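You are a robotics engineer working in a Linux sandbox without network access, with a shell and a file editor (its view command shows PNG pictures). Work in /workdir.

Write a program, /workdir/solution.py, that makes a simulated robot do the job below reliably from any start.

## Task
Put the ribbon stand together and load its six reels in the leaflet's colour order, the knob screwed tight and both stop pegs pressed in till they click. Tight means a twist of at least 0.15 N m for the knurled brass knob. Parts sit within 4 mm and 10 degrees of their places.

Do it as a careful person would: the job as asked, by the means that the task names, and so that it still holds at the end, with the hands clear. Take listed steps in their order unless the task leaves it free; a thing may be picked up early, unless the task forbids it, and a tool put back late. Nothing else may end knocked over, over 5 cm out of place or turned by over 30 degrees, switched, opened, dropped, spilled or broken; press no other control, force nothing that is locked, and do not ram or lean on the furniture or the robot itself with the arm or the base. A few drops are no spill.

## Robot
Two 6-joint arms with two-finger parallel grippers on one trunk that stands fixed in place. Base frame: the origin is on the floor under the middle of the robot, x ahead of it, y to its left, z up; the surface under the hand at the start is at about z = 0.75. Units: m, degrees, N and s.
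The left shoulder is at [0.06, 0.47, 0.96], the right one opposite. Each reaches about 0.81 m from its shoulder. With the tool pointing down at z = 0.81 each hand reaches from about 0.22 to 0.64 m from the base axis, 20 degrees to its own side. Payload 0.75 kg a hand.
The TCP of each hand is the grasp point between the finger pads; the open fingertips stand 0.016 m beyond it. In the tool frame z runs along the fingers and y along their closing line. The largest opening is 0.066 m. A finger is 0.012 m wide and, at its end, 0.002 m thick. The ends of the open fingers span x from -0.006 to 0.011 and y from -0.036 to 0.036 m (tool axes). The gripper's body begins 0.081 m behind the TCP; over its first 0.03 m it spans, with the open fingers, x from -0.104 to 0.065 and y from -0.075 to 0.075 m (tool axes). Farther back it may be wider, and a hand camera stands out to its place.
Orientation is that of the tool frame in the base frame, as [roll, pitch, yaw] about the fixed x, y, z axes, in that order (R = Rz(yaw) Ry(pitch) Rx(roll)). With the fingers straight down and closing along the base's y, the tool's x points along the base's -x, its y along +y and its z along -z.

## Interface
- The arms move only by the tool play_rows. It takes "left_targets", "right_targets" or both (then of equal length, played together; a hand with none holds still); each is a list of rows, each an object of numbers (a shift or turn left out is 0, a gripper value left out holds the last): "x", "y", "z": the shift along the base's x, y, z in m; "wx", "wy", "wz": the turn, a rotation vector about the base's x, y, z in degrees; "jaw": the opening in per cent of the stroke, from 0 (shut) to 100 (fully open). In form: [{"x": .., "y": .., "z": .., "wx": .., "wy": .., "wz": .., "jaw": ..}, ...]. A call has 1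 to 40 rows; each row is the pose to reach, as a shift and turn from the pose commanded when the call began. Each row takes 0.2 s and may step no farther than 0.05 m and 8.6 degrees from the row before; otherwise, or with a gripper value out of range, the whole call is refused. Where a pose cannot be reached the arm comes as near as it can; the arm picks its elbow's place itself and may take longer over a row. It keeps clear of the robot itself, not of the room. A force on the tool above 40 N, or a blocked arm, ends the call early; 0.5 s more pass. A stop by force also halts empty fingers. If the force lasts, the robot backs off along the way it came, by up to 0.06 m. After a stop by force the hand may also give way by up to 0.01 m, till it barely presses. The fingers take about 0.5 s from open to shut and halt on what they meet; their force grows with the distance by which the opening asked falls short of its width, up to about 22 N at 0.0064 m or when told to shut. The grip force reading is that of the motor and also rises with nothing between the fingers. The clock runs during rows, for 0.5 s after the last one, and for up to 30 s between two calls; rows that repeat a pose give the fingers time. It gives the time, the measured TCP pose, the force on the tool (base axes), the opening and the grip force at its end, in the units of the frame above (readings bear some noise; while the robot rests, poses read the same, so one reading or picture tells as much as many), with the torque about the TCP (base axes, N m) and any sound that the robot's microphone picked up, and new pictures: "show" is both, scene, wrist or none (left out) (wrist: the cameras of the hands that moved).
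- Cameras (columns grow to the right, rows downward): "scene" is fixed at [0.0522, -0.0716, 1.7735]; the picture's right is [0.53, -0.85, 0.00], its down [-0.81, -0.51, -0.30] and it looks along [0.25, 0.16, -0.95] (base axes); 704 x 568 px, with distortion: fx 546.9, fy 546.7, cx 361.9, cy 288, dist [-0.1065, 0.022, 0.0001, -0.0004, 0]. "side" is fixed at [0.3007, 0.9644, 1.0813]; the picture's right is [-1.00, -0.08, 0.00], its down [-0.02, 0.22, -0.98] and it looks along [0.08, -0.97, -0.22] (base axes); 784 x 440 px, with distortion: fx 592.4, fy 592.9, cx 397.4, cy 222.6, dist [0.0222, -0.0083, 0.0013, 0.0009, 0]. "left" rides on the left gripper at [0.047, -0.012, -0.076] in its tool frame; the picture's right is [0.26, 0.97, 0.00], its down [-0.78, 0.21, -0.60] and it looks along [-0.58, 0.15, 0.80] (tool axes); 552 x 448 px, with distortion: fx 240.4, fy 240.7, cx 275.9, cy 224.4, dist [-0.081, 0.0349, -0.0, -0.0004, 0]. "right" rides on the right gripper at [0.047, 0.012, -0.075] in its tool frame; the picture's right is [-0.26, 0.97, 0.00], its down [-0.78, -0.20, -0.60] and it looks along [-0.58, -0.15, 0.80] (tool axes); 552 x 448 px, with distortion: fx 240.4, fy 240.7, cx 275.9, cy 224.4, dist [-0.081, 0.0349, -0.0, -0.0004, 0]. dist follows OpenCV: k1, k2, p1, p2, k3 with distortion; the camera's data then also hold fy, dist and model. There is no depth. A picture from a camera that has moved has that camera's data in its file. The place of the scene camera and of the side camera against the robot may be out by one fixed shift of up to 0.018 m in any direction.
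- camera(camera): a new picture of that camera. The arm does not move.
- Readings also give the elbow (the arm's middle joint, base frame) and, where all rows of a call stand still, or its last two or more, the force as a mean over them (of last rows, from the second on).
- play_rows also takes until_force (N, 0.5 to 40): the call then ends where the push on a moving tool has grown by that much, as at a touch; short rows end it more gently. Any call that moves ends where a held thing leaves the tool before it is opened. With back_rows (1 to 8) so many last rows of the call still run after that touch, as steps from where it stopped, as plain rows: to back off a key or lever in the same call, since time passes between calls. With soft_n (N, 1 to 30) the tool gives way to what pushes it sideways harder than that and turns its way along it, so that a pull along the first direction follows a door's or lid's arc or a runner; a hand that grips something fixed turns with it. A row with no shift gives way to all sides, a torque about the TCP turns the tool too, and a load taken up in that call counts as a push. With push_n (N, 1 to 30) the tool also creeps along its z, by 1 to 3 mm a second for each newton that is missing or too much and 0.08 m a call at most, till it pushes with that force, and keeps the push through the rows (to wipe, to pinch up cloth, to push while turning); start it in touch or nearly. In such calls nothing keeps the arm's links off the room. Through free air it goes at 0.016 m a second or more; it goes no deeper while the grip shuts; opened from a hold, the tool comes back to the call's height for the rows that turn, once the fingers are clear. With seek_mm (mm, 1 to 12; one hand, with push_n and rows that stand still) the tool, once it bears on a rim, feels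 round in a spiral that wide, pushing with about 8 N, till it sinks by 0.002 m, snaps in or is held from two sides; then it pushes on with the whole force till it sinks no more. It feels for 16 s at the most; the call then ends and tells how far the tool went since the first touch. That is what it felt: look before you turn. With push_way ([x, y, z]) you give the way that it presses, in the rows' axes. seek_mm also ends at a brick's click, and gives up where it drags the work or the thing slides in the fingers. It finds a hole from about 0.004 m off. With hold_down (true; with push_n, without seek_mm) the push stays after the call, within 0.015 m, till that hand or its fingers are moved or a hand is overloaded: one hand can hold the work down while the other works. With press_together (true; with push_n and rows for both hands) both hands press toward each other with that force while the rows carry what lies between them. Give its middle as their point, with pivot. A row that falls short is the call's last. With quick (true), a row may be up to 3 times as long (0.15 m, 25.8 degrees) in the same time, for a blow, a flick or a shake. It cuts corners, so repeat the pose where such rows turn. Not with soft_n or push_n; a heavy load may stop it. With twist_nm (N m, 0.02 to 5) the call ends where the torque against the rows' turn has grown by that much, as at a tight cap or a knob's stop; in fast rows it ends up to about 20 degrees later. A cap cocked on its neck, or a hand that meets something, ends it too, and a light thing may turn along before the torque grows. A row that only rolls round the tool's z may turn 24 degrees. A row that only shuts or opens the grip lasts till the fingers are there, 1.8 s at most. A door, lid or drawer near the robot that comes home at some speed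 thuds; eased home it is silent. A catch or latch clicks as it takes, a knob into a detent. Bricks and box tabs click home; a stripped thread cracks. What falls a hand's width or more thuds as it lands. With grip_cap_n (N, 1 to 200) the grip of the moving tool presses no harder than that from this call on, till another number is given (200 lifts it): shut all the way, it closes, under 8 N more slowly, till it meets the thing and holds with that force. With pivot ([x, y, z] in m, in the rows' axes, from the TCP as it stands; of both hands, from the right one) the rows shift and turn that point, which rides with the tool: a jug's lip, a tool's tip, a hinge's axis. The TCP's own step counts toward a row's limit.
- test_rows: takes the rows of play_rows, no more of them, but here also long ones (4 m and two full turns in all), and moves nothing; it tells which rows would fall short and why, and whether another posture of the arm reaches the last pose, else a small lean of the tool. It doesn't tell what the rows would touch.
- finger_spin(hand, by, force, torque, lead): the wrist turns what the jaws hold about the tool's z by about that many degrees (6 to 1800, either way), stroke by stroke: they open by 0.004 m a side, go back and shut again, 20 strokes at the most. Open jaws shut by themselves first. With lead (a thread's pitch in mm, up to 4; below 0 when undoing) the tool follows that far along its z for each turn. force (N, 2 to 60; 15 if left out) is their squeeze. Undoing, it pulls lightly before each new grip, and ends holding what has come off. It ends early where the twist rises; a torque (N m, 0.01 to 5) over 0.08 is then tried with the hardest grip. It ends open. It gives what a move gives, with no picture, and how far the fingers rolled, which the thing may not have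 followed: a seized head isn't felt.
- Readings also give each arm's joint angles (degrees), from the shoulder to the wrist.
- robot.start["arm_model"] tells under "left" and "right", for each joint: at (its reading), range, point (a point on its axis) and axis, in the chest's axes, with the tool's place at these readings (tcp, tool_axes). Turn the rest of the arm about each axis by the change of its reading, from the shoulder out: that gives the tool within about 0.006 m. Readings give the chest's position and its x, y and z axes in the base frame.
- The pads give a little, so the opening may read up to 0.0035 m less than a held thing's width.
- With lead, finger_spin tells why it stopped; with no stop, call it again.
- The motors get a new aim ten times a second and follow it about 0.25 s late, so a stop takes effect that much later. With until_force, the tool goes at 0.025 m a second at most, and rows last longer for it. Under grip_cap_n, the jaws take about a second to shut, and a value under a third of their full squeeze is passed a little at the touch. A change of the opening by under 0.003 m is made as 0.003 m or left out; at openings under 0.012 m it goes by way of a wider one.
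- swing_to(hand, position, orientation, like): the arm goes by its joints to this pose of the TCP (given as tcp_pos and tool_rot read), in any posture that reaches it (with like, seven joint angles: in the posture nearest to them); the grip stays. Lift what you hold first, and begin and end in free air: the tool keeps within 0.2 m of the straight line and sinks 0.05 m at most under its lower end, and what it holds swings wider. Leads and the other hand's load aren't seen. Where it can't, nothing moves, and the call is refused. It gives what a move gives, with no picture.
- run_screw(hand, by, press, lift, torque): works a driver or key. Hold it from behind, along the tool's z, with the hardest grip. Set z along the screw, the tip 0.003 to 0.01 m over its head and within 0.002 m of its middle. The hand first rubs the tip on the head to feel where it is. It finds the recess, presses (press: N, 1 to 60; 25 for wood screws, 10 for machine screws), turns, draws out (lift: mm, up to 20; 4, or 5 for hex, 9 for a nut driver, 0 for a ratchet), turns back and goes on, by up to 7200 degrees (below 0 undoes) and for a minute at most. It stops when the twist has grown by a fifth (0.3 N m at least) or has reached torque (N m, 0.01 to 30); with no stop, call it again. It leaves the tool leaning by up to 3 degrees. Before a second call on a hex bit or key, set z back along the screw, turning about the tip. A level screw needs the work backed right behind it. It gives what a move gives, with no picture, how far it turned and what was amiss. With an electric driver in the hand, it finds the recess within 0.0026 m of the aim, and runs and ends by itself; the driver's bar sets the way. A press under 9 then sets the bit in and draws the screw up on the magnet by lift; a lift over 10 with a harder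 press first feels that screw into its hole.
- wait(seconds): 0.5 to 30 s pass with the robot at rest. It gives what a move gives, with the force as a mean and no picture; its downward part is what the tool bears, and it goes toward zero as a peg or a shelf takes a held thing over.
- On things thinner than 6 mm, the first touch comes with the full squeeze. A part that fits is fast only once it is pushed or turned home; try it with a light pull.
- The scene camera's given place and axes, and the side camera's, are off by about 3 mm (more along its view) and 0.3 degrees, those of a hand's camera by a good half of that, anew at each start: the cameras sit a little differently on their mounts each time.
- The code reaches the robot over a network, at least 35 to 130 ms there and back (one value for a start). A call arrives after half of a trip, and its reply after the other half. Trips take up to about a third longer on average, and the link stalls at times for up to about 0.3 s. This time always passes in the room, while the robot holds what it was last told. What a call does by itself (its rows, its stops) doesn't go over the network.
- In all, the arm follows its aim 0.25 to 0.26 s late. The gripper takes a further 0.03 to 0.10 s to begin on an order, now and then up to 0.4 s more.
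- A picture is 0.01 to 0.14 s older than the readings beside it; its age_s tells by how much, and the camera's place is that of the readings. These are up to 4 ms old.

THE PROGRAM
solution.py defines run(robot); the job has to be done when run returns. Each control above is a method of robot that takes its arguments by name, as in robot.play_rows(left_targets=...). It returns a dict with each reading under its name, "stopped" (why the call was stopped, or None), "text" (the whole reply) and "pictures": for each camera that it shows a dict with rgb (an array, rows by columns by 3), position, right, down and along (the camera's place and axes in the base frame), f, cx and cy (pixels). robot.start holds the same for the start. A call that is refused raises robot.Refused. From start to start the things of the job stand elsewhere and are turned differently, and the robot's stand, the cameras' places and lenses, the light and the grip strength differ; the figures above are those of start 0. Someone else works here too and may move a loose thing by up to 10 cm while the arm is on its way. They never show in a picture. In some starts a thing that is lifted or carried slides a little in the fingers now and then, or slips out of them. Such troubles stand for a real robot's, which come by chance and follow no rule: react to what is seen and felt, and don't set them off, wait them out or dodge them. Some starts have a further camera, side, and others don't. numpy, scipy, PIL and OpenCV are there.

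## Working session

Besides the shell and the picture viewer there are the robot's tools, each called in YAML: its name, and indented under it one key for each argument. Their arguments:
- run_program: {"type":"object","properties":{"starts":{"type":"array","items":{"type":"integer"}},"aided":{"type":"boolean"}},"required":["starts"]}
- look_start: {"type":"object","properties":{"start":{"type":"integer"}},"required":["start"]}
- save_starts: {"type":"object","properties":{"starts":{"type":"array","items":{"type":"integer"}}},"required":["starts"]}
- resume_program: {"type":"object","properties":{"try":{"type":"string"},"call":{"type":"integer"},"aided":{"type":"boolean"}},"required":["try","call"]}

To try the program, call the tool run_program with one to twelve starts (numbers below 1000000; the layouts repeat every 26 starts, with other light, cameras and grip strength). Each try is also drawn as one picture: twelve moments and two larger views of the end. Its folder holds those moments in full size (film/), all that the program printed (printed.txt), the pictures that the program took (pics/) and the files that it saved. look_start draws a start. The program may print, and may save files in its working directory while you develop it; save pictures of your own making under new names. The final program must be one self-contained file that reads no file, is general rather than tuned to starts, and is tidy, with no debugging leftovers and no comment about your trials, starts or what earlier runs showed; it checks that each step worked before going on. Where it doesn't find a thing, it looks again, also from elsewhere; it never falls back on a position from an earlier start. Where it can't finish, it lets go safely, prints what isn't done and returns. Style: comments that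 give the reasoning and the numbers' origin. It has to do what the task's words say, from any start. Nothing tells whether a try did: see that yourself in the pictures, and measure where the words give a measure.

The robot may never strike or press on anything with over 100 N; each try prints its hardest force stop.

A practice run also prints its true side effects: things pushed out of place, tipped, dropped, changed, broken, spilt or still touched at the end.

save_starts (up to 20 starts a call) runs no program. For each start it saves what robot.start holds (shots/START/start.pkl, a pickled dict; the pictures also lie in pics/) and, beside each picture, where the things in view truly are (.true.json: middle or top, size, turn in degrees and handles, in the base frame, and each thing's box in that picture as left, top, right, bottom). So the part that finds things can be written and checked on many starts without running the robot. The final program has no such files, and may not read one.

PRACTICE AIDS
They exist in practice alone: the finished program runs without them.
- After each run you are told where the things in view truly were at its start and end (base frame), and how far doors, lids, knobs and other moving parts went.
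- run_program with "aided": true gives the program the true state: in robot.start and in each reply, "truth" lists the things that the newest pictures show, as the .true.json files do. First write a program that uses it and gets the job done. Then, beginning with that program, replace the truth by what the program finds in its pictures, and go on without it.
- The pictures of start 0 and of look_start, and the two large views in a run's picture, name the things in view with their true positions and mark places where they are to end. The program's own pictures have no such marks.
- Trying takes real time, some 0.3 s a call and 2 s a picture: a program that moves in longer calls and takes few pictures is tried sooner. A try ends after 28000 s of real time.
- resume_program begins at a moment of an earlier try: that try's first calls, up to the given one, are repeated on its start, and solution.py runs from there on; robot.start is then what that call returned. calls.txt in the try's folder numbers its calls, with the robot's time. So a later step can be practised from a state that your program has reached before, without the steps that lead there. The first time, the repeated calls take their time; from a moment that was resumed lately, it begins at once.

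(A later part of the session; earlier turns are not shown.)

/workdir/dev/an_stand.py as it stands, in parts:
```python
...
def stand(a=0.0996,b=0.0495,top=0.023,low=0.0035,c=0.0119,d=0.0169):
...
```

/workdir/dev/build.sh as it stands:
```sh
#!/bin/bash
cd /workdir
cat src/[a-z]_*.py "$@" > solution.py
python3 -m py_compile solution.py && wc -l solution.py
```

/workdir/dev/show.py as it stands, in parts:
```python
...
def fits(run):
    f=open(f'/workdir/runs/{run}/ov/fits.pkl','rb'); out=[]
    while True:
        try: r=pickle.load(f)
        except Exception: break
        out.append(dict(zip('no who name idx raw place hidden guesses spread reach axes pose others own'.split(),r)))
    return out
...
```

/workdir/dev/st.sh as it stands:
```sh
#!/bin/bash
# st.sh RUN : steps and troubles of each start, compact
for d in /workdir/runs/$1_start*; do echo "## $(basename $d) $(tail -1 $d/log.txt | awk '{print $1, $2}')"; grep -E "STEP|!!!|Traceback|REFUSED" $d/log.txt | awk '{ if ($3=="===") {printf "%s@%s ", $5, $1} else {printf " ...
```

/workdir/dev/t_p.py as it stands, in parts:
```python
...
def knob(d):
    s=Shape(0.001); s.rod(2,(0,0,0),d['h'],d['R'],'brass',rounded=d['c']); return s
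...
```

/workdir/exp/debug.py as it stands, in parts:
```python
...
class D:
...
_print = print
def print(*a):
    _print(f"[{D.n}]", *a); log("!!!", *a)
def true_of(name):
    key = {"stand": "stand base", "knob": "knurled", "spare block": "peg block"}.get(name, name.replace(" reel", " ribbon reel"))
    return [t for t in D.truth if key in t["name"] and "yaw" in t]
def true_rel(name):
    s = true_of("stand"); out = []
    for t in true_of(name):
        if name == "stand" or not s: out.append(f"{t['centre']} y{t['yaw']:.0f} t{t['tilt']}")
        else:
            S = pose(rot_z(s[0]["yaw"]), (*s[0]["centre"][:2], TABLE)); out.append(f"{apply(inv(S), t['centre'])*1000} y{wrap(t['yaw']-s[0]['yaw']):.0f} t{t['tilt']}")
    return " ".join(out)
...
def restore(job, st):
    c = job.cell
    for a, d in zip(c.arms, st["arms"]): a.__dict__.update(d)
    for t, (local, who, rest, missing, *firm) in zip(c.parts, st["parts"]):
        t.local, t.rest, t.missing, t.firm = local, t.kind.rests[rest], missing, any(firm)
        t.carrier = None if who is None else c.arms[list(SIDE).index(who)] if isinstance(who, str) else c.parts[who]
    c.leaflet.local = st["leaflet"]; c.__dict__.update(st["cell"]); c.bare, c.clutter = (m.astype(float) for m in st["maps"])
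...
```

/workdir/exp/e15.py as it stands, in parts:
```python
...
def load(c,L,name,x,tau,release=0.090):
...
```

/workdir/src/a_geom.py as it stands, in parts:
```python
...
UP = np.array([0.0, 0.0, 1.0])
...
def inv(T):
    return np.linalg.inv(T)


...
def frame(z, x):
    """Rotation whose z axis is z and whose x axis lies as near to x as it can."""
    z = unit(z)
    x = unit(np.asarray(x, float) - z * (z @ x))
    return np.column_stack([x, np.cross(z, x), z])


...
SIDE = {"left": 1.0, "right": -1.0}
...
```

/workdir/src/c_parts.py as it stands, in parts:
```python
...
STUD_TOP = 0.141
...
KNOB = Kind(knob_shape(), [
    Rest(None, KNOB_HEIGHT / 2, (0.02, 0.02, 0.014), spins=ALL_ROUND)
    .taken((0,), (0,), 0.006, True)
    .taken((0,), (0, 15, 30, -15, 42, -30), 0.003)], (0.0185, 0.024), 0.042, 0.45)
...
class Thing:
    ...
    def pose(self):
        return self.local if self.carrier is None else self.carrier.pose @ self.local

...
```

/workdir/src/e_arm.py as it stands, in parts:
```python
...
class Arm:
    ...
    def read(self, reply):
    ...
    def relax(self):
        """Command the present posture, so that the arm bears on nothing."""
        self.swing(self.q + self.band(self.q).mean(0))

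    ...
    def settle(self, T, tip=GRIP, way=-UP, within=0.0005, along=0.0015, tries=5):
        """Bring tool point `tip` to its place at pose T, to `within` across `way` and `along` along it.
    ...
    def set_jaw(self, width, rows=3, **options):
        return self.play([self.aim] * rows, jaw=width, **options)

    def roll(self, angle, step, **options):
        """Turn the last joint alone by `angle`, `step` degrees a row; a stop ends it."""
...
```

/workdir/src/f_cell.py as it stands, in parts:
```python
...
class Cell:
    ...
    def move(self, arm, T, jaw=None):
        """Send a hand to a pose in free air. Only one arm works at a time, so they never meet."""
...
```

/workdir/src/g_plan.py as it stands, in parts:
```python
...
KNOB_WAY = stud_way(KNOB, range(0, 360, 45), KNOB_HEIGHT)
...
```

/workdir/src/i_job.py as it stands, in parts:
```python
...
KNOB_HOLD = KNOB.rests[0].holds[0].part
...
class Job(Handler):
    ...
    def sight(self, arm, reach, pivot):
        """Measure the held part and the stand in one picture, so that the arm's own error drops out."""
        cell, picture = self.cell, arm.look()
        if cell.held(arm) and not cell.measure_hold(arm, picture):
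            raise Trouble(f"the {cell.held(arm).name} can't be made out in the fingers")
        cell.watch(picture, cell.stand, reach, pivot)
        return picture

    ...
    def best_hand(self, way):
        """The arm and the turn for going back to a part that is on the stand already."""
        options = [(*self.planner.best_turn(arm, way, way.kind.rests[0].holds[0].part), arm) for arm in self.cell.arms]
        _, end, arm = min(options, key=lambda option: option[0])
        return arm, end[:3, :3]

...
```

```bash
cd /workdir; dev/st.sh 032 | grep -v '^ ' | cut -c1-200; awk '/STEP knob/{f=1} /STEP green/{f=0} f' runs/032_start24/log.txt | grep -E "wind|regrip s|roll.*q6 -?[0-9]+ .*w 0.0[12]|sight|!!!|>>|advance" | cut -c1-175 | head -90
```

```text
## 032_start0 770 1184.4
cross@28 knob@82 green@255 yellow@296 blue@339 pink@401 purple@442 red@502 first@566 
first@639 
first@680 
first@688 
first@747 
first@755 
first@762 



## 032_start10 1331 1698.9
cross@28 knob@84 
knob@208 
knob@419 
knob@626 green@697 yellow@734 blue@773 pink@812 purple@850 red@886 first@950 
first@1018 
first@1064 
first@1119 
first@1177 
first@1196 
first@1265 



## 032_start13 931 1403.9
cross@28 knob@61 
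knob@75 green@272 yellow@310 
yellow@362 blue@387 pink@425 purple@463 red@503 first@539 
first@611 
first@691 
first@729 
first@792 
first@862 
first@891 



## 032_start24 1076 1425.0
cross@28 knob@81 
knob@309 green@462 yellow@497 blue@533 pink@571 purple@613 red@650 first@711 
first@781 second@829 
second@923 
second@949 
second@973 
second@1015 

  99  197.1   sight knob [  0.1  -0.4 179.9] z[-0.4 -0.2 57.3] x[  0.1 -57.3  -0.2] TRUE [  0.   0. 180.] y-35 t2
 101  198.8   sight knob [ 23.1   0.3 160.8] z[ 0.2 -0.5 57.3] x[ -0.  -57.3  -0.5] TRUE [ 22.8   0.7 160. ] y-36 t3
 103  200.9   sight knob [-20.9   1.7 161.5] z[ 0.3  0.3 57.3] x[  0.1 -57.3   0.3] TRUE [-21.4   1.  161. ] y-35 t3
 111  208.4   advance lag [ 0.2 -0.2  1.2] F [ 1.1 -0.9 11.7]
 112  208.4   sight knob [  0.2   0.2 146. ] z[-0.4 -0.9 57.3] x[  0.1 -57.3  -0.9] TRUE [  0.   0. 145.] y-37 t0
 113  210.3   wind 10 q6 -40 tq 0.1 F [ 5.8 -2.   6.9] w 0.0217 [426.  304.3 896.3] h 14.2
 114  212.4   wind 10 q6 -82 tq 0.08 F [ 0.4  0.9 14. ] w 0.022 [427.4 303.8 895.7] h 14.2
 115  214.6   wind 10 q6 -124 tq 0.06 F [-2.3  0.9 13.9] w 0.0217 [427.8 303.5 894.9] h 14.2
 116  216.2   wind 10 q6 -159 tq 0.11 F [ 1.1 -0.8  9.7] w 0.0217 [427.7 302.8 894.5] h 14.2
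 118  216.9   sight knob [  0.4  -0.7 145.4] z[ 0.9  5.3 57. ] x[-19.   53.9  -4.7] TRUE [  0.   0. 145.] y155 t0
 120  218.4   sight knob [  0.1  -0.8 145.9] z[ 0.3  4.8 57.1] x[-20.3  53.4  -4.4] TRUE [  0.   0. 145.] y157 t0
 133  231.8   regrip stand [427.9 301.9 750.3] 66.0 knob in tool [ 4.1  0.7 12.2] TRUE [  0.   0. 145.] y154 t0 [0.432, 0.302, 0.82] y66 t0
 134  239.0   wind None q6 5 tq -0.04 F [-4.3  2.3  0.8] w 0.0217 [429.5 301.3 893.8] h 145.0
 135  247.3   wind None q6 -156 tq 0.09 F [ 8.5 -4.4 -2.5] w 0.0214 [427.2 301.9 893.5] h 144.6
 144  257.4   regrip stand [426.9 302.2 750.4] 65.3 knob in tool [ 3.9  0.5 12.9] TRUE [  0.   0. 144.] y-169 t0 [0.431, 0.302, 0.82] y65 t0
 145  265.4   wind None q6 4 tq 0.07 F [-3.5  2.2  0.1] w 0.022 [428.  301.5 893.3] h 144.1
 146  270.7   wind None q6 -157 tq 0.05 F [ 4.6 -5.  -2.2] w 0.022 [425.  301.6 893.1] h 143.7
 155  280.8   regrip stand [424.4 301.3 750.2] 64.1 knob in tool [ 4.8  0.6 12.3] TRUE [  0.   0. 143.] y-130 t0 [0.429, 0.302, 0.82] y64 t0
 156  289.1   wind None q6 4 tq 0.1 F [-1.6  0.7  0.9] w 0.0217 [426.3 300.8 892.2] h 143.2
 157  294.3   wind None q6 -157 tq 0.12 F [ 7.2 -6.  -1.2] w 0.0214 [422.2 301.2 891.2] h 142.8
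 166  304.8   regrip stand [423.  301.5 750.3] 63.3 knob in tool [ 4.5  0.6 12.6] TRUE [  0.   0. 142.] y-88 t0 [0.427, 0.302, 0.82] y63 t0
 167  312.0   wind None q6 4 tq 0.05 F [0.1 0.2 1.4] w 0.0214 [425.1 300.6 891.4] h 142.3
 168  317.2   wind None q6 -157 tq 0.01 F [ 4.8 -4.5 -1.3] w 0.0214 [421.4 301.2 891.3] h 141.9
 177  327.6   regrip stand [422.2 301.  750.6] 62.0 knob in tool [ 3.8  0.3 12.1] TRUE [ -0.   0. 141.] y-50 t0 [0.425, 0.302, 0.82] y62 t0
 178  334.3   wind None q6 4 tq 0.08 F [-4.7  3.8  1.8] w 0.0217 [421.5 302.  890.3] h 141.4
 179  339.5   wind None q6 -157 tq 0.01 F [ 8.8 -6.6 -1.9] w 0.0217 [422.3 301.5 889.7] h 141.0
 188  349.8   regrip stand [420.4 301.7 750.2] 61.8 knob in tool [ 4.4  0.7 11.6] TRUE [ -0.   0. 141.] y-12 t0 [0.425, 0.302, 0.82] y62 t0
 189  352.0   wind 10 q6 122 tq 0.05 F [-12.5   5.9  10.6] w 0.0217 [421.9 302.8 888.2] h 140.5
 190  353.8   wind 10 q6 80 tq 0.02 F [-12.2   5.4  13.3] w 0.0217 [422.9 302.5 888. ] h 140.4
 191  355.5   wind 10 q6 38 tq 0.09 F [-6.9  4.2 12.7] w 0.0217 [423.4 301.7 887.8] h 140.3
 192  357.3   wind 10 q6 -3 tq 0.01 F [-10.8   5.7  12.9] w 0.0217 [423.1 300.6 887.7] h 140.2
 193  359.8   wind 10 q6 -45 tq 0.06 F [ 3.3 -2.7 13. ] w 0.0214 [422.7 299.5 886.1] h 140.1
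 194  362.2   wind 10 q6 -87 tq 0.11 F [-2.  -2.3 13.6] w 0.0214 [421.3 299.1 885.6] h 140.0
 195  364.4   wind 10 q6 -129 tq 0.06 F [-4.2 -3.3 13. ] w 0.0214 [420.6 300.3 885.2] h 139.8
 196  366.2   wind 10 q6 -157 tq 0.18 F [ 0.8 -2.1 11. ] w 0.0214 [420.3 301.3 884.9] h 139.7
 197  367.1   roll q6 -160 lag -0.7 tq 0.2 F [-2.8 -1.4 15.5] w 0.0214 [416.5 302.  898.3]
 198  368.1   roll q6 -163 lag -0.7 tq 0.11 F [-2.4  0.5 13.6] w 0.0214 [416.6 302.2 898.3]
 199  369.1   roll q6 -165 lag -1.1 tq 0.14 F [-3.8  1.1 14.2] w 0.0214 [416.7 302.5 898.5]
 200  370.1   roll q6 -169 lag -1.0 tq 0.15 F [-4.2  1.  15.8] w 0.0214 [416.9 302.8 898.5]
 201  371.1   roll q6 -172 lag -1.0 tq 0.18 F [-3.5  0.1 15.6] w 0.0214 [417.1 303.2 898.4]
 210  381.7   regrip stand [420.9 301.6 750.3] 61.9 knob in tool [ 4.3  0.7 12.6] TRUE [ -0.   0. 140.] y24 t0 [0.425, 0.302, 0.82] y62 t0
 211  383.9   wind 10 q6 121 tq 0.05 F [-12.    6.5  10.8] w 0.0214 [422.4 302.  888.3] h 139.6
 212  386.2   >> play_rows ['stopped in row 6 (left hand): the torque grew by the amount asked; the commanded pose is now the measured one']
 213  387.0   wind 10 q6 85 tq 0.02 F [-2.3  1.1 -1.8] w 0.0214 [422.4 301.9 887.4] h 139.5
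 214  388.0   roll q6 83 lag -1.2 tq 0.3 F [-1.5  0.1 15.7] w 0.0217 [425.3 305.3 900.6]
 224  396.6   regrip stand [421.1 301.5 750.4] 62.0 knob in tool [ 4.2  0.4 12.6] TRUE [ -0.   0. 139.] y-47 t0 [0.425, 0.302, 0.82] y62 t0
 225  397.6   roll q6 163 lag -0.8 tq 0.17 F [ 0.1 -1.1 13.7] w 0.022 [418.7 304.7 901.8]
 226  398.5   roll q6 160 lag -0.9 tq 0.18 F [ 0.3 -0.6 13.8] w 0.022 [419.1 304.6 901.6]
 227  399.5   roll q6 157 lag -1.2 tq 0.16 F [-2.1  1.5 11.7] w 0.0217 [419.4 304.5 901.1]
 228  400.4   roll q6 153 lag -0.7 tq 0.16 F [ 1.4 -1.6 14.4] w 0.0217 [419.7 304.5 900.8]
 229  401.4   roll q6 150 lag -0.6 tq 0.1 F [-0.5  0.4 10.4] w 0.0214 [420.  304.5 900.6]
 236  407.4   regrip stand [420.9 301.4 750.3] 61.9 knob in tool [ 4.   0.5 12.8] TRUE [ -0.   0. 139.] y-47 t0 [0.425, 0.302, 0.82] y62 t0
 237  408.3   >> play_rows ['stopped in row 2 (left hand): the torque grew by the amount asked; the commanded pose is now the measured one']
 238  409.1   wind 10 q6 163 tq 0.01 F [-4.7  1.5 -3.9] w 0.0217 [421.6 301.5 888.6] h 139.5
 239  410.1   roll q6 160 lag -0.2 tq 0.02 F [ 0.1 -0.2 13.8] w 0.0217 [420.7 303.7 902.2]
 240  411.0   roll q6 157 lag -0.5 tq 0.06 F [-1.1  0.5 13. ] w 0.0214 [420.6 303.6 901.5]
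 241  412.0   roll q6 154 lag -0.7 tq 0.08 F [-0.7 -0.1 13.9] w 0.0214 [420.8 303.6 901. ]
 242  412.9   roll q6 152 lag -1.1 tq 0.24 F [ 0.1 -0.5 13. ] w 0.0214 [420.6 303.7 900.7]
 249  419.4   regrip stand [420.9 301.6 750.4] 62.0 knob in tool [ 4.4  0.4 11.2] TRUE [ -0.   0. 139.] y-42 t0 [0.425, 0.302, 0.82] y62 t0
 250  420.4   roll q6 162 lag -0.2 tq -0.01 F [-1.2  0.9 19.6] w 0.0217 [418.8 304.7 900.5]
 251  421.5   roll q6 159 lag -0.6 tq 0.1 F [-0.6 -0.4 11.8] w 0.0217 [419.3 304.5 899.5]
 252  422.5   roll q6 156 lag -0.5 tq 0.12 F [ 0.3 -0.1 12. ] w 0.0214 [419.5 304.5 899.2]
 253  423.4   roll q6 153 lag -0.6 tq 0.18 F [-1.8  0.7 12.7] w 0.0214 [419.5 304.6 898.7]
 254  424.4   roll q6 150 lag -0.8 tq 0.14 F [-0.7 -0.8 19.5] w 0.0214 [419.9 304.7 898.3]
 261  430.4   regrip stand [420.9 301.6 750.1] 62.0 knob in tool [ 3.9  0.5 12.2] TRUE [ -0.   0. 139.] y-43 t0 [0.425, 0.302, 0.82] y62 t0
 262  431.4   >> play_rows ['stopped in row 2 (left hand): the torque grew by the amount asked; the commanded pose is now the measured one']
 263  432.1   wind 10 q6 163 tq 0.05 F [ 3.  -1.7  2.4] w 0.0217 [421.7 301.5 888. ] h 139.5
 264  433.1   roll q6 160 lag -0.1 tq -0.08 F [-1.4  0.  14.5] w 0.0217 [420.4 303.8 901.4]
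 265  434.1   roll q6 158 lag -0.6 tq 0.11 F [-0.5  1.3 13.6] w 0.0214 [420.9 303.5 901.2]
 266  435.0   roll q6 155 lag -0.9 tq 0.16 F [-1.1 -0.4 14.9] w 0.0214 [420.4 303.8 900.4]
 267  436.0   roll q6 152 lag -1.0 tq 0.21 F [-4.9  1.9 10.7] w 0.0214 [420.4 303.8 900.3]
 268  436.9   roll q6 149 lag -0.8 tq 0.15 F [-4.2  2.3 14.2] w 0.0214 [420.9 303.7 899.9]
 275  443.0   regrip stand [420.7 301.5 750.2] 61.9 knob in tool [ 4.   0.8 12.2] TRUE [ -0.   0. 139.] y-43 t0 [0.425, 0.301, 0.82] y62 t0
 276  444.4   >> play_rows ['stopped in row 3 (left hand): the torque grew by the amount asked; the commanded pose is now the measured one']
 277  445.2   wind 10 q6 149 tq 0.02 F [ 3.3 -1.3  3.3] w 0.0214 [421.7 301.5 887.6] h 139.5
 278  446.2   roll q6 147 lag -0.6 tq 0.22 F [-0.9  0.9 14. ] w 0.0214 [421.2 304.3 901.2]
 279  447.1   roll q6 144 lag -1.2 tq 0.31 F [-0.7  0.2 12.7] w 0.0214 [421.2 304.3 901.1]
 286  453.3   regrip stand [420.7 301.4 750.3] 61.9 knob in tool [ 4.6  0.7 12.6] TRUE [ -0.   0. 139.] y-46 t0 [0.425, 0.301, 0.82] y62 t0
 287  454.3   roll q6 163 lag -0.7 tq 0.12 F [-1.6  0.9 17.3] w 0.022 [418.2 304.8 902. ]
 288  455.2   roll q6 159 lag -0.7 tq 0.21 F [ 0.6 -0.5 14. ] w 0.022 [418.7 304.7 901.2]
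 289  456.2   roll q6 157 lag -1.0 tq 0.21 F [-1.6  0.9 10.1] w 0.0217 [418.9 304.7 900.9]
 290  457.3   roll q6 153 lag -0.6 tq 0.05 F [-1.1  1.6 14.6] w 0.0217 [419.2 304.7 900.5]
 291  458.2   roll q6 150 lag -0.5 tq 0.07 F [-0.6  0.6 13.8] w 0.0214 [419.5 304.8 900.1]
 298  464.3   regrip stand [420.8 301.4 750.3] 61.9 knob in tool [ 3.5  0.3 12.3] TRUE [ -0.   0. 139.] y-46 t0 [0.425, 0.301, 0.82] y62 t0
 299  465.2   >> play_rows ['stopped in row 2 (left hand): the torque grew by the amount asked; the commanded pose is now the measured one']
 300  465.9   wind 10 q6 164 tq -0.02 F [-0.5  1.3 -0.6] w 0.022 [421.7 301.  888.2] h 139.5
 301  466.9   roll q6 161 lag -0.3 tq 0.09 F [-1.4  0.1 13.2] w 0.0217 [420.1 303.2 901.4]
 302  467.9   roll q6 158 lag -0.4 tq 0.03 F [-0.3  1.3 15.8] w 0.0217 [421.1 303.2 901.2]
 303  468.8   roll q6 155 lag -0.3 tq 0.01 F [-0.2  0.9 15.6] w 0.0214 [420.5 303.5 899.9]
 304  469.9   roll q6 153 lag -0.8 tq 0.14 F [-2.8  0.1  8.5] w 0.0214 [420.5 303.2 899.9]
```

```bash
cd /workdir; ls runs/032_start24 runs/032_start24/film; ls runs/032_start24/pics | tail -3; python3 - <<'EOF'
import json,glob
fs=sorted(glob.glob('/workdir/runs/032_start24/pics/*.json'))
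print(len(fs),fs[-3:])
for f in fs[-2:]: print(open(f).read()[:600])
EOF
sed -n '214,216p;224,230p' runs/032_start24/calls.txt | cut -c1-200; ls exp; grep -l "wrist_torque" exp/* old_src/* 2>/dev/null
```

```text
runs/032_start24:
calls.txt
film
film.png
log.txt
ov
pics
printed.txt
solution.py

runs/032_start24/film:
00_0s.png
01_55s.png
02_130s.png
03_220s.png
04_352s.png
05_533s.png
06_718s.png
07_826s.png
08_930s.png
09_1115s.png
10_1266s.png
11_1425s.png
990_left.png
999_scene.json
999_scene.png
200 ['/workdir/runs/032_start24/pics/982_left.json', '/workdir/runs/032_start24/pics/990_left.json', '/workdir/runs/032_start24/pics/999_scene.json']
{"position": [0.503, 0.4541, 0.9523], "right": [-0.9249, 0.1553, 0.3472], "down": [-0.0648, 0.8353, -0.546], "along": [-0.3748, -0.5274, -0.7624], "f": 240.4, "cx": 275.9, "cy": 224.4, "fy": 240.7, "dist": [-0.081, 0.0349, -0.0, -0.0004, 0], "model": "radial", "age_s": 0.041}
{"position": [0.674, 0.2775, 1.7019], "right": [-0.5318, 0.8469, 0.0], "down": [0.8073, 0.507, -0.3019], "along": [-0.2557, -0.1606, -0.9533], "f": 670.8, "cx": 361.9, "cy": 288.0, "fy": 670.6, "dist": [-0.1065, 0.022, 0.0001, -0.0004, 0], "model": "radial", "age_s": 0.1}
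214 388.0 s play_rows
215 388.8 s swing_to
216 390.1 s play_rows
224 396.6 s play_rows
225 397.6 s play_rows
226 398.5 s play_rows
227 399.5 s play_rows
228 400.4 s play_rows
229 401.4 s play_rows
230 402.2 s swing_to
common.py
debug.py
e1.py
e10.py
e11.py
e12.py
e13.py
e14.py
e15.py
e16.py
e17.py
e18.py
e19.py
e2.py
e20.py
e3.py
e4.py
e5.py
e6.py
e7.py
e8.py
e9.py
lab.py
exp/e12.py
exp/e13.py
exp/e19.py
```

```bash
cd /workdir; for s in 0 13 10; do echo "## $s"; awk '/STEP knob/{f=1} /STEP green/{f=0} f' runs/032_start$s/log.txt | grep -E "wind 10|regrip s|roll.*q6 -?[0-9]+ .*w 0.0[12]|!!!" | awk '/regrip/{printf "\n%s regrip %s %s | ", $1, $(NF-6), $(NF-1)} /wind/{printf "w%s ", $8} /roll/{printf "r%s/%s ", $9, $7} /!!!/{printf "%s", $0}' | cut -c1-170 | tail -22; echo; done
```

```text
## 0
w0.1 w0.09 w0.05 w0.06 
155 regrip y118 y91 | 
166 regrip y154 y91 | 
177 regrip y-170 y91 | 
188 regrip y-129 y89 | 
199 regrip y-85 y86 | 
210 regrip y-46 y82 | w0.04 w0.01 w0.06 w0.07 w0.21 r0.15/-0.7 r0.13/-0.7 r0.13/-0.9 r0.1/-0.6 r0.15/-1.0 
232 regrip y79 y82 | w0.05 w0.04 w0.03 w0.07 w0.21 r0.27/-1.2 
250 regrip y-115 y80 | r0.24/-1.1 

## 13
  72  162.5 !!! knob: the knob is not where it wasw0.05 w0.1 w-0.01 w0.03 
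145 regrip y93 y-98 | 
156 regrip y136 y-107 | 
167 regrip y173 y-107 | 
178 regrip y-148 y-107 | 
189 regrip y-98 y-115 | 
200 regrip y-55 y-124 | w0.05 w0.06 w0.01 w0.06 w0.06 w0.0 w0.13 w0.12 
217 regrip y-27 y-124 | w-0.01 w0.02 r0.24/-1.2 
231 regrip y-116 y-124 | r0.23/-1.1 r0.14/-0.5 r0.1/-0.7 r0.06/-0.4 r0.08/-0.7 
243 regrip y-117 y-124 | w0.09 r0.19/-1.2 r0.18/-0.9 r0.14/-0.6 r0.02/-0.6 r0.1/-0.7 
257 regrip y-119 y-125 | w0.02 r0.24/-0.9 
267 regrip y-122 y-126 | r0.3/-1.4 

## 10
380 regrip y-90 y66 | w0.11 r0.05/-0.6 r0.07/-0.5 r0.04/-0.8 r0.0/-0.6 r0.0/-0.3 
394 regrip y-90 y65 | w-0.02 r0.17/-0.8 r0.03/-0.3 r0.17/-0.9 r-0.08/-0.1 r0.01/-0.4 
408 regrip y-90 y64 | w0.02 r0.11/-1.0 r0.05/-0.4 r-0.01/0.1 r-0.01/-0.5 r0.06/-0.6  416  598.2 !!! knob: the knob does not come tight
433 regrip y-90 y67 | w0.11 r0.14/-0.9 r0.07/-0.5 r-0.05/0.1 r-0.04/-0.1 r0.13/-0.7 
447 regrip y-90 y67 | w0.05 r0.11/-0.5 r0.04/-0.6 r0.0/0.0 r-0.07/-0.4 r0.07/-0.5 
461 regrip y-89 y66 | w0.08 r0.12/-0.9 r0.04/-0.4 r0.02/-0.4 r-0.04/-0.4 r0.07/-0.9 
475 regrip y-90 y66 | w0.01 r0.11/-0.8 r0.02/-0.4 r0.04/-0.6 r-0.03/-0.3 r0.08/-0.6 
489 regrip y-90 y66 | w0.14 r0.13/-0.7 r0.02/-0.6 r-0.02/-0.4 r-0.04/-0.2 r0.05/-0.4 
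503 regrip y-90 y66 | w0.03 r0.09/-0.7 r0.12/-0.4 r0.0/-0.2 r-0.01/-0.3 r-0.02/-0.4 
517 regrip y-90 y66 | w-0.03 r0.04/-0.6 r0.0/-0.3 r-0.03/-0.1 r0.04/-0.4 r0.05/-0.4 
531 regrip y-90 y69 | w0.01 r0.07/-0.6 r0.03/-0.2 r-0.08/0.0 r0.1/-0.7 r0.1/-0.5 
545 regrip y-90 y68 | w-0.01 r0.12/-0.5 r0.0/-0.2 r-0.01/-0.2 r0.03/-0.4 r0.12/-0.6 
559 regrip y-90 y68 | w0.02 r0.1/-0.5 r0.03/-0.2 r0.03/-0.5 r-0.05/-0.2 r0.08/-0.5 
573 regrip y-89 y67 | w0.03 r0.05/-0.8 r0.12/-0.7 r-0.03/-0.0 r0.09/-0.6 r0.03/-0.3 
587 regrip y-90 y66 | w0.02 r0.13/-0.6 r0.03/-0.5 r0.04/-0.2 r-0.06/-0.6 r0.07/-0.6 
601 regrip y-90 y66 | w0.03 r0.14/-1.1 r0.08/-0.4 r0.05/-0.5 r0.09/-0.5 r-0.02/-0.1 
615 regrip y-90 y65 | w0.03 r0.12/-0.8 r0.01/-0.4 r0.04/-0.5 r-0.05/-0.2 r-0.05/-0.5  623  800.5 !!! knob: the knob does not come tight
640 regrip y-90 y64 | w-0.01 r0.15/-1.2 r0.07/-0.6 r0.06/-0.4 r0.02/-0.6 r0.0/-0.3 
654 regrip y-90 y62 | w0.11 r0.18/-1.2 r0.07/-0.7 r0.12/-0.7 r0.03/-0.4 r0.03/-0.4 
668 regrip y-90 y61 | w0.02 r0.18/-1.1 r0.15/-0.9 r0.15/-0.9 r0.05/-0.6 r0.07/-0.5 
682 regrip y-90 y58 | w0.08 r0.28/-1.4 
692 regrip y-90 y57 | r0.25/-1.3 
```

```bash
cd /workdir; cat > exp/k1.py <<'EOF'

def run(robot):
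    os.makedirs("ov", exist_ok=True); D.log = open("log.txt", "w"); D.fits = open("ov/fits.pkl", "wb")
    st = pickle.load(open("/workdir/runs/032_start24/ov/state_0309.pkl", "rb")); D.n = 312
    robot.start = robot.wait(seconds=0.5); robot.start["pictures"] = {h: robot.camera(camera=h)["pictures"][h] for h in SIDE}
    job = Job(Cell(robot)); restore(job, st); cell = job.cell; stand, knob = cell.stand, cell.knob
    arm, turn = job.best_hand(KNOB_WAY)
    cell.move(arm, stand.pose @ pose(turn, (STUD_TOP + 0.04) * UP) @ inv(KNOB_HOLD), KNOB.opening)
    job.sight(arm, 0.02, STUD_TOP * UP)
    def grip():
        arm.relax(); arm.set_jaw(0.036)
        job.sight(arm, 0.01, STUD_TOP * UP)
        R = frame(-UP, arm.pose[:3, 0]); arm.settle(pose(R, knob.pose[:3, 3] - R @ KNOB_HOLD[:3, 3]), within=0.001, tries=2); arm.set_jaw(0.0)
        return f"knob {true_rel('knob')[-10:]} stand {true_of('stand')[0]['yaw']}"
    _print(grip())
    def go(angle, tw, push, step=4):
        q0 = arm.q[5]; r = arm.roll(-angle, step, twist_nm=tw, **({"push_n": push} if push else {}))
        _print(f"turn {angle} tw {tw} push {push} step {step}: stopped {str(r['stopped'])[:50]} rolled {q0-arm.q[5]:.1f} tq {r['left_wrist_torque'][2]} Fz {r['left_ft_force'][2]} ->", grip())
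    for tw in (0.05, 0.1, 0.15, 0.2, 0.25): go(-20, tw, 6)
    go(-30, 0.3, 6)
    for f in (0.1, 0.2):
        go(140, f, 6)
        for tw in (0.05, 0.1, 0.15, 0.2): go(-16, tw, 6)
    go(140, 0.1, 6)
    for push in (0, 3, 6, 10):
        for tw in (0.2, 0.26): go(20, tw, push)
EOF
dev/build.sh exp/debug.py exp/k1.py
```

```text
2467 solution.py
```

resume_program:
  try: "032_start24"
  call: 309
  aided: true

```text
start 24: the program ran to its end; ended at 680 s after 202 calls; force stops 0; side effects: reel knob is still touched; picture: runs/033_start24/film.png
truly, at the start (base frame, m): ribbon stand base middle [0.498, 0.205, 0.82], turned 81.0 degrees; cross bar middle [0.264, 0.002, 0.758], turned -93.0 degrees; purple ribbon reel middle [0.366, 0.127, 0.762], turned -115.0 degrees; blue ribbon reel middle [0.56, 0.431, 0.762], turned -168.0 degrees; green ribbon reel middle [0.366, -0.107, 0.762], turned 96.0 degrees; yellow ribbon reel middle [0.328, 0.359, 0.762], turned 79.0 degrees; pink ribbon reel middle [0.545, -0.023, 0.762], turned -25.0 degrees; red ribbon reel middle [0.528, -0.123, 0.762], turned 174.0 degrees; knurled brass knob middle [0.413, 0.062, 0.758], turned -6.0 degrees; stop peg middle [0.47, 0.021, 0.756], turned 102.0 degrees; stop peg middle [0.438, -0.095, 0.756], turned 15.0 degrees; peg block middle [0.35, 0.025, 0.758], turned -90.0 degrees; spacer strip middle [0.37, -0.35, 0.754], turned -88.0 degrees; purple album page middle [0.545, -0.34, 0.77], turned -89.0 degrees; spacer strip middle [0.37, -0.403, 0.754], turned -91.0 degrees; spacer strip middle [0.37, -0.456, 0.754], turned -89.0 degrees
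truly, at the end (base frame, m): ribbon stand base middle [0.425, 0.302, 0.82], turned 62.0 degrees; cross bar middle [0.424, 0.302, 0.873], turned -118.0 degrees; purple ribbon reel middle [0.366, 0.127, 0.762], turned -115.0 degrees; blue ribbon reel middle [0.56, 0.431, 0.762], turned -168.0 degrees; green ribbon reel middle [0.366, -0.107, 0.762], turned 96.0 degrees; yellow ribbon reel middle [0.328, 0.359, 0.762], turned 79.0 degrees; pink ribbon reel middle [0.545, -0.023, 0.762], turned -25.0 degrees; red ribbon reel middle [0.528, -0.123, 0.762], turned 174.0 degrees; knurled brass knob middle [0.425, 0.302, 0.889], turned 8.0 degrees; stop peg middle [0.47, 0.021, 0.756], turned 102.0 degrees; stop peg middle [0.438, -0.095, 0.756], turned 15.0 degrees; teal t-shirt middle [0.412, 0.552, 0.772], its own corners (two of the hem, then the upper outer ends) [[0.361, 0.545, 0.755], [0.38, 0.554, 0.752], [0.45, 0.495, 0.751], [0.328, 0.63, 0.751]], the middle of its top edge [0.46, 0.597, 0.752], 23% lying open; peg block middle [0.35, 0.025, 0.758], turned -90.0 degrees; ribbon stand leaflet middle [0.705, 0.155, 0.883], turned -89.0 degrees; album back board middle [0.37, -0.65, 0.788], turned -90.0 degrees; spacer strip middle [0.37, -0.509, 0.754], turned -92.0 degrees
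stand 62.0
turn 140 tw 0.1 push 6 step 4: stopped stopped in row 24 (left hand): the torque grew by  rolled 90.3 tq -0.18 Fz -0.6 -> knob .] y-43 t0 stand 62.0
turn -16 tw 0.05 push 6 step 4: stopped stopped in row 3 (left hand): the torque grew by t rolled -1.6 tq 0.13 Fz 1.9 -> knob .] y-41 t0 stand 62.0
turn -16 tw 0.1 push 6 step 4: stopped stopped in row 3 (left hand): the torque grew by t rolled -2.6 tq 0.13 Fz 1.3 -> knob .] y-38 t0 stand 62.0
turn -16 tw 0.15 push 6 step 4: stopped None rolled -15.2 tq -0.09 Fz 12.5 -> knob .] y-23 t0 stand 62.0
turn -16 tw 0.2 push 6 step 4: stopped None rolled -15.4 tq -0.08 Fz 6.8 -> knob 0.] y-8 t0 stand 62.0
turn 140 tw 0.2 push 6 step 4: stopped stopped in row 11 (left hand): the torque grew by  rolled 39.1 tq -0.26 Fz 0.4 -> knob .] y-46 t0 stand 62.0
turn -16 tw 0.05 push 6 step 4: stopped stopped in row 2 (left hand): the torque grew by t rolled -1.4 tq 0.17 Fz 0.0 -> knob .] y-46 t0 stand 62.0
turn -16 tw 0.1 push 6 step 4: stopped stopped in row 3 (left hand): the torque grew by t rolled -1.2 tq 0.26 Fz 2.0 -> knob .] y-44 t0 stand 62.0
turn -16 tw 0.15 push 6 step 4: stopped None rolled -15.3 tq -0.09 Fz 8.1 -> knob .] y-29 t0 stand 62.0
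turn -16 tw 0.2 push 6 step 4: stopped None rolled -15.5 tq -0.1 Fz 6.8 -> knob .] y-13 t0 stand 62.0
turn 140 tw 0.1 push 6 step 4: stopped stopped in row 8 (left hand): the torque grew by t rolled 29.9 tq -0.2 Fz 0.9 -> knob .] y-41 t0 stand 62.0
turn 20 tw 0.2 push 0 step 4: stopped stopped in row 3 (left hand): the torque grew by t rolled 8.4 tq -0.18 Fz -0.7 -> knob .] y-49 t0 stand 62.0
turn 20 tw 0.26 push 0 step 4: stopped stopped in row 3 (left hand): the torque grew by t rolled 5.0 tq -0.1 Fz -0.7 -> knob .] y-52 t0 stand 62.0
turn 20 tw 0.2 push 3 step 4: stopped stopped in row 3 (left hand): the torque grew by t rolled 1.6 tq -0.12 Fz -2.1 -> knob .] y-54 t0 stand 62.0
turn 20 tw 0.26 push 3 step 4: stopped None rolled 19.4 tq 0.14 Fz 8.6 -> knob .] y-54 t0 stand 62.0
turn 20 tw 0.2 push 6 step 4: stopped stopped in row 4 (left hand): the torque grew by t rolled 10.5 tq -0.17 Fz 2.5 -> knob .] y-54 t0 stand 62.0
turn 20 tw 0.26 push 6 step 4: stopped None rolled 19.2 tq 0.16 Fz 6.7 -> knob .] y-54 t0 stand 62.0
turn 20 tw 0.2 push 10 step 4: stopped stopped in row 4 (left hand): the torque grew by t rolled 11.1 tq -0.14 Fz 2.5 -> knob .] y-54 t0 stand 62.0
turn 20 tw 0.26 push 10 step 4: stopped None rolled 19.1 tq 0.12 Fz 12.1 -> knob .] y-55 t0 stand 62.0
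```

```bash
cd /workdir; head -9 runs/033_start24/printed.txt | cut -c1-200
```

```text
knob .] y-43 t0 stand 62.0
turn -20 tw 0.05 push 6 step 4: stopped stopped in row 2 (left hand): the torque grew by t rolled -0.8 tq 0.21 Fz 1.3 -> knob .] y-43 t0 stand 62.0
turn -20 tw 0.1 push 6 step 4: stopped stopped in row 3 (left hand): the torque grew by t rolled -1.7 tq 0.14 Fz 1.2 -> knob .] y-41 t0 stand 62.0
turn -20 tw 0.15 push 6 step 4: stopped None rolled -19.7 tq -0.03 Fz 6.4 -> knob .] y-22 t0 stand 62.0
turn -20 tw 0.2 push 6 step 4: stopped None rolled -19.5 tq -0.12 Fz 5.3 -> knob 0.] y-2 t0 stand 62.0
turn -20 tw 0.25 push 6 step 4: stopped None rolled -19.9 tq -0.05 Fz 9.0 -> knob 0.] y17 t0 stand 62.0
turn -30 tw 0.3 push 6 step 4: stopped None rolled -29.7 tq -0.04 Fz 6.2 -> knob 0.] y47 t0 stand 62.0
turn 140 tw 0.1 push 6 step 4: stopped stopped in row 24 (left hand): the torque grew by  rolled 90.3 tq -0.18 Fz -0.6 -> knob .] y-43 t0 stand 62.0
turn -16 tw 0.05 push 6 step 4: stopped stopped in row 3 (left hand): the torque grew by t rolled -1.6 tq 0.13 Fz 1.9 -> knob .] y-41 t0 stand 62.0
```

```bash
cd /workdir; awk '$1>=711 && $1<=925' runs/032_start24/log.txt | grep -E "sight |sight_end|push|!!!|>>|PICK|held|STEP" | cut -c1-185 | sed 's/stop peg//; s/fit sight_end cross bar/bar/' | head -75
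```

```text
 711  973.8 === STEP first  cpu 68
 713  977.6 PICK  left tilt 28 cost 0.3 at [466.8  25.3 756.4] final True
 726  994.5   held  0.0115 [-0.1 -0.1 -2.3] [-0.   0.6 -0. ]
 729 1001.1   sight  [-128.7    0.9  166.6] z[-0.3 -0.  57.3] x[-57.3  -0.1  -0.3] TRUE [-128.8   -0.5  157. ] y-175 t2 [-343.5 -197.4    6. ] y-47 t90
 733 1004.3   sight  [-106.2   -0.7  153. ] z[-4.7  1.4 57.1] x[-57.1  -0.4  -4.7] TRUE [-104.6   -1.3  143. ] y-175 t2 [-343.5 -197.4    6. ] y-47 t90
 746 1014.5   sight  [-104.7   -0.2  147.5] z[-0.2  1.2 57.3] x[-57.3   0.3  -0.2] TRUE [-103.3   -1.7  138. ] y-176 t6 [-343.5 -197.4    6. ] y-47 t90
 748 1015.9   sight  [-104.6   -0.9  152.8] z[-0.2  0.1 57.3] x[-57.3  -0.3  -0.2] TRUE [-103.8   -0.8  144. ] y-175 t7 [-343.5 -197.4    6. ] y-47 t90
 756 1021.8   sight  [-104.3   -0.5  146.5] z[-0.   0.9 57.3] x[-57.3  -0.1  -0. ] TRUE [-103.8   -0.8  138. ] y-175 t7 [-343.5 -197.4    6. ] y-47 t90
 758 1023.4   sight  [-105.7   -1.   155.1] z[-0.6  0.6 57.3] x[-57.3  -0.5  -0.6] TRUE [-104.6   -1.3  145. ] y-175 t7 [-343.5 -197.4    6. ] y-47 t90
 764 1027.6   sight  [-104.6   -0.6  147. ] z[-0.9  0.5 57.3] x[-57.3   0.4  -1. ] TRUE [-102.9   -0.3  138. ] y-176 t7 [-343.5 -197.4    6. ] y-47 t90
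 766 1029.2   sight  [-105.    -1.7  153.7] z[ 0.6  0.5 57.3] x[-57.3  -0.7   0.6] TRUE [-104.6   -1.3  145. ] y-175 t8 [-343.5 -197.4    6. ] y-47 t90
 778 1038.4   sight  [-104.6   -1.   146.5] z[-0.8  0.3 57.3] x[-57.3   0.1  -0.8] TRUE [-102.9   -0.3  137. ] y-176 t7 [-343.5 -197.4    6. ] y-47 t90
 779 1040.0 !!! first : the stop peg does not find its hole
 781 1041.9 === STEP first  cpu 71
 794 1068.4 PICK  left tilt 28 cost 0.2 at [591.4 449.8 756.5] final True
 808 1084.1   held  0.0115 [ 0.8 -0.  -2.1] [-1.   4.1 -1.8]
 811 1090.8   sight  [-128.    -2.8  163.2] z[ 3.1 -1.  57.2] x[-57.2  -0.3   3.1] TRUE [-127.5   -1.   156. ] y-169 t5 [-343.5 -197.4    6. ] y-47 t90
 817 1095.7   sight  [-103.5   -0.2  155. ] z[-3.5  0.6 57.2] x[-57.2  -0.1  -3.5] TRUE [-102.5    1.   147. ] y-169 t2 [-343.5 -197.4    6. ] y-47 t90
 825 1101.8   sight  [-104.4   -0.4  145.3] z[ 3.1  1.3 57.2] x[-57.2   0.5   3.1] TRUE [-103.4    0.5  137. ] y-170 t4 [-343.5 -197.4    6. ] y-47 t90
 826 1104.2   >> play_rows ['heard: snap']
 826 1104.2   push 12 [367.8 198.  891.4] F [-1.4 -0.9  9.1]
 829 1108.1 === STEP second  cpu 74
 832 1114.6 PICK  right tilt 20 cost 0.3 at [439.1 -94.8 756.5] final False
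 847 1134.9   held  0.0115 [ 1.1  0.1 -2.9] [-0.2  3.3 -0.6]
 857 1154.4 PICK  left tilt 28 cost 0.4 at [365.1 -74.5 756.5] final True
 870 1171.8   held  0.0115 [-0.5  0.  -1.7] [ 0.3 -2.5  0.6]
 873 1178.8   sight  [126.5   1.8 158. ] z[ 2.9 -1.9 57.2] x[57.2  0.3 -2.9] TRUE [-104.7    1.   131. ] y-170 t1 [125.2   0.9 151. ] y-9 t3
 879 1183.4   sight  [103.4  -0.1 151.6] z[-10.9  -0.7  56.3] x[56.3 -0.1 10.9] TRUE [-104.7    1.   131. ] y-170 t1 [102.5  -1.  146. ] y-9 t1
 888 1190.6   sight  [102.3   1.4 146.1] z[ 2.5 -0.3 57.2] x[57.2 -0.9 -2.5] TRUE [-104.7    1.   131. ] y-170 t1 [102.9   0.3 142. ] y-10 t11
 890 1192.2   sight  [104.2   0.3 154. ] z[ 0.8  0.6 57.3] x[57.3  0.4 -0.8] TRUE [-104.7    1.   131. ] y-170 t1 [104.7  -1.  150. ] y-9 t8
 896 1196.5   sight  [104.    0.7 147.1] z[-0.7  0.5 57.3] x[57.3  0.1  0.7] TRUE [-104.7    1.   131. ] y-170 t1 [103.4  -0.5 142. ] y-9 t8
 898 1198.1   sight  [103.    1.2 153.1] z[ 2.7  0.4 57.2] x[57.2  0.1 -2.7] TRUE [-104.7    1.   131. ] y-170 t1 [102.9   0.3 149. ] y-9 t8
 908 1205.7   sight  [103.9   1.1 147.2] z[-1.8  0.1 57.3] x[57.3  0.3  1.8] TRUE [-104.7    1.   131. ] y-170 t1 [104.2  -0.1 142. ] y-9 t6
 910 1207.1   sight  [104.7   0.6 151.3] z[-8.6  1.4 56.6] x[56.7  0.6  8.6] TRUE [-104.7    1.   131. ] y-170 t1 [105.1   0.4 147. ] y-8 t8
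 917 1212.7   sight  [103.    0.5 145.3] z[ 0.  -0.8 57.3] x[57.3 -0.9 -0.1] TRUE [-104.7    1.   131. ] y-170 t0 [103.4  -0.5 142. ] y-10 t17
 918 1215.1   push 12 [479.3 402.6 899. ] F [-13.3  -1.1  13.8]
 919 1217.2   push 16 [479.8 402.7 898.8] F [-8.5  2.5 16.9]
 920 1219.4   push 20 [480.7 404.3 897.1] F [-8.5  2.2 20.7]
 921 1221.5   push 24 [482.5 408.1 880.7] F [-2.7  5.4 17.5]
 921 1221.5 !!! second : the stop peg does not click
 923 1224.1 === STEP second  cpu 80
```

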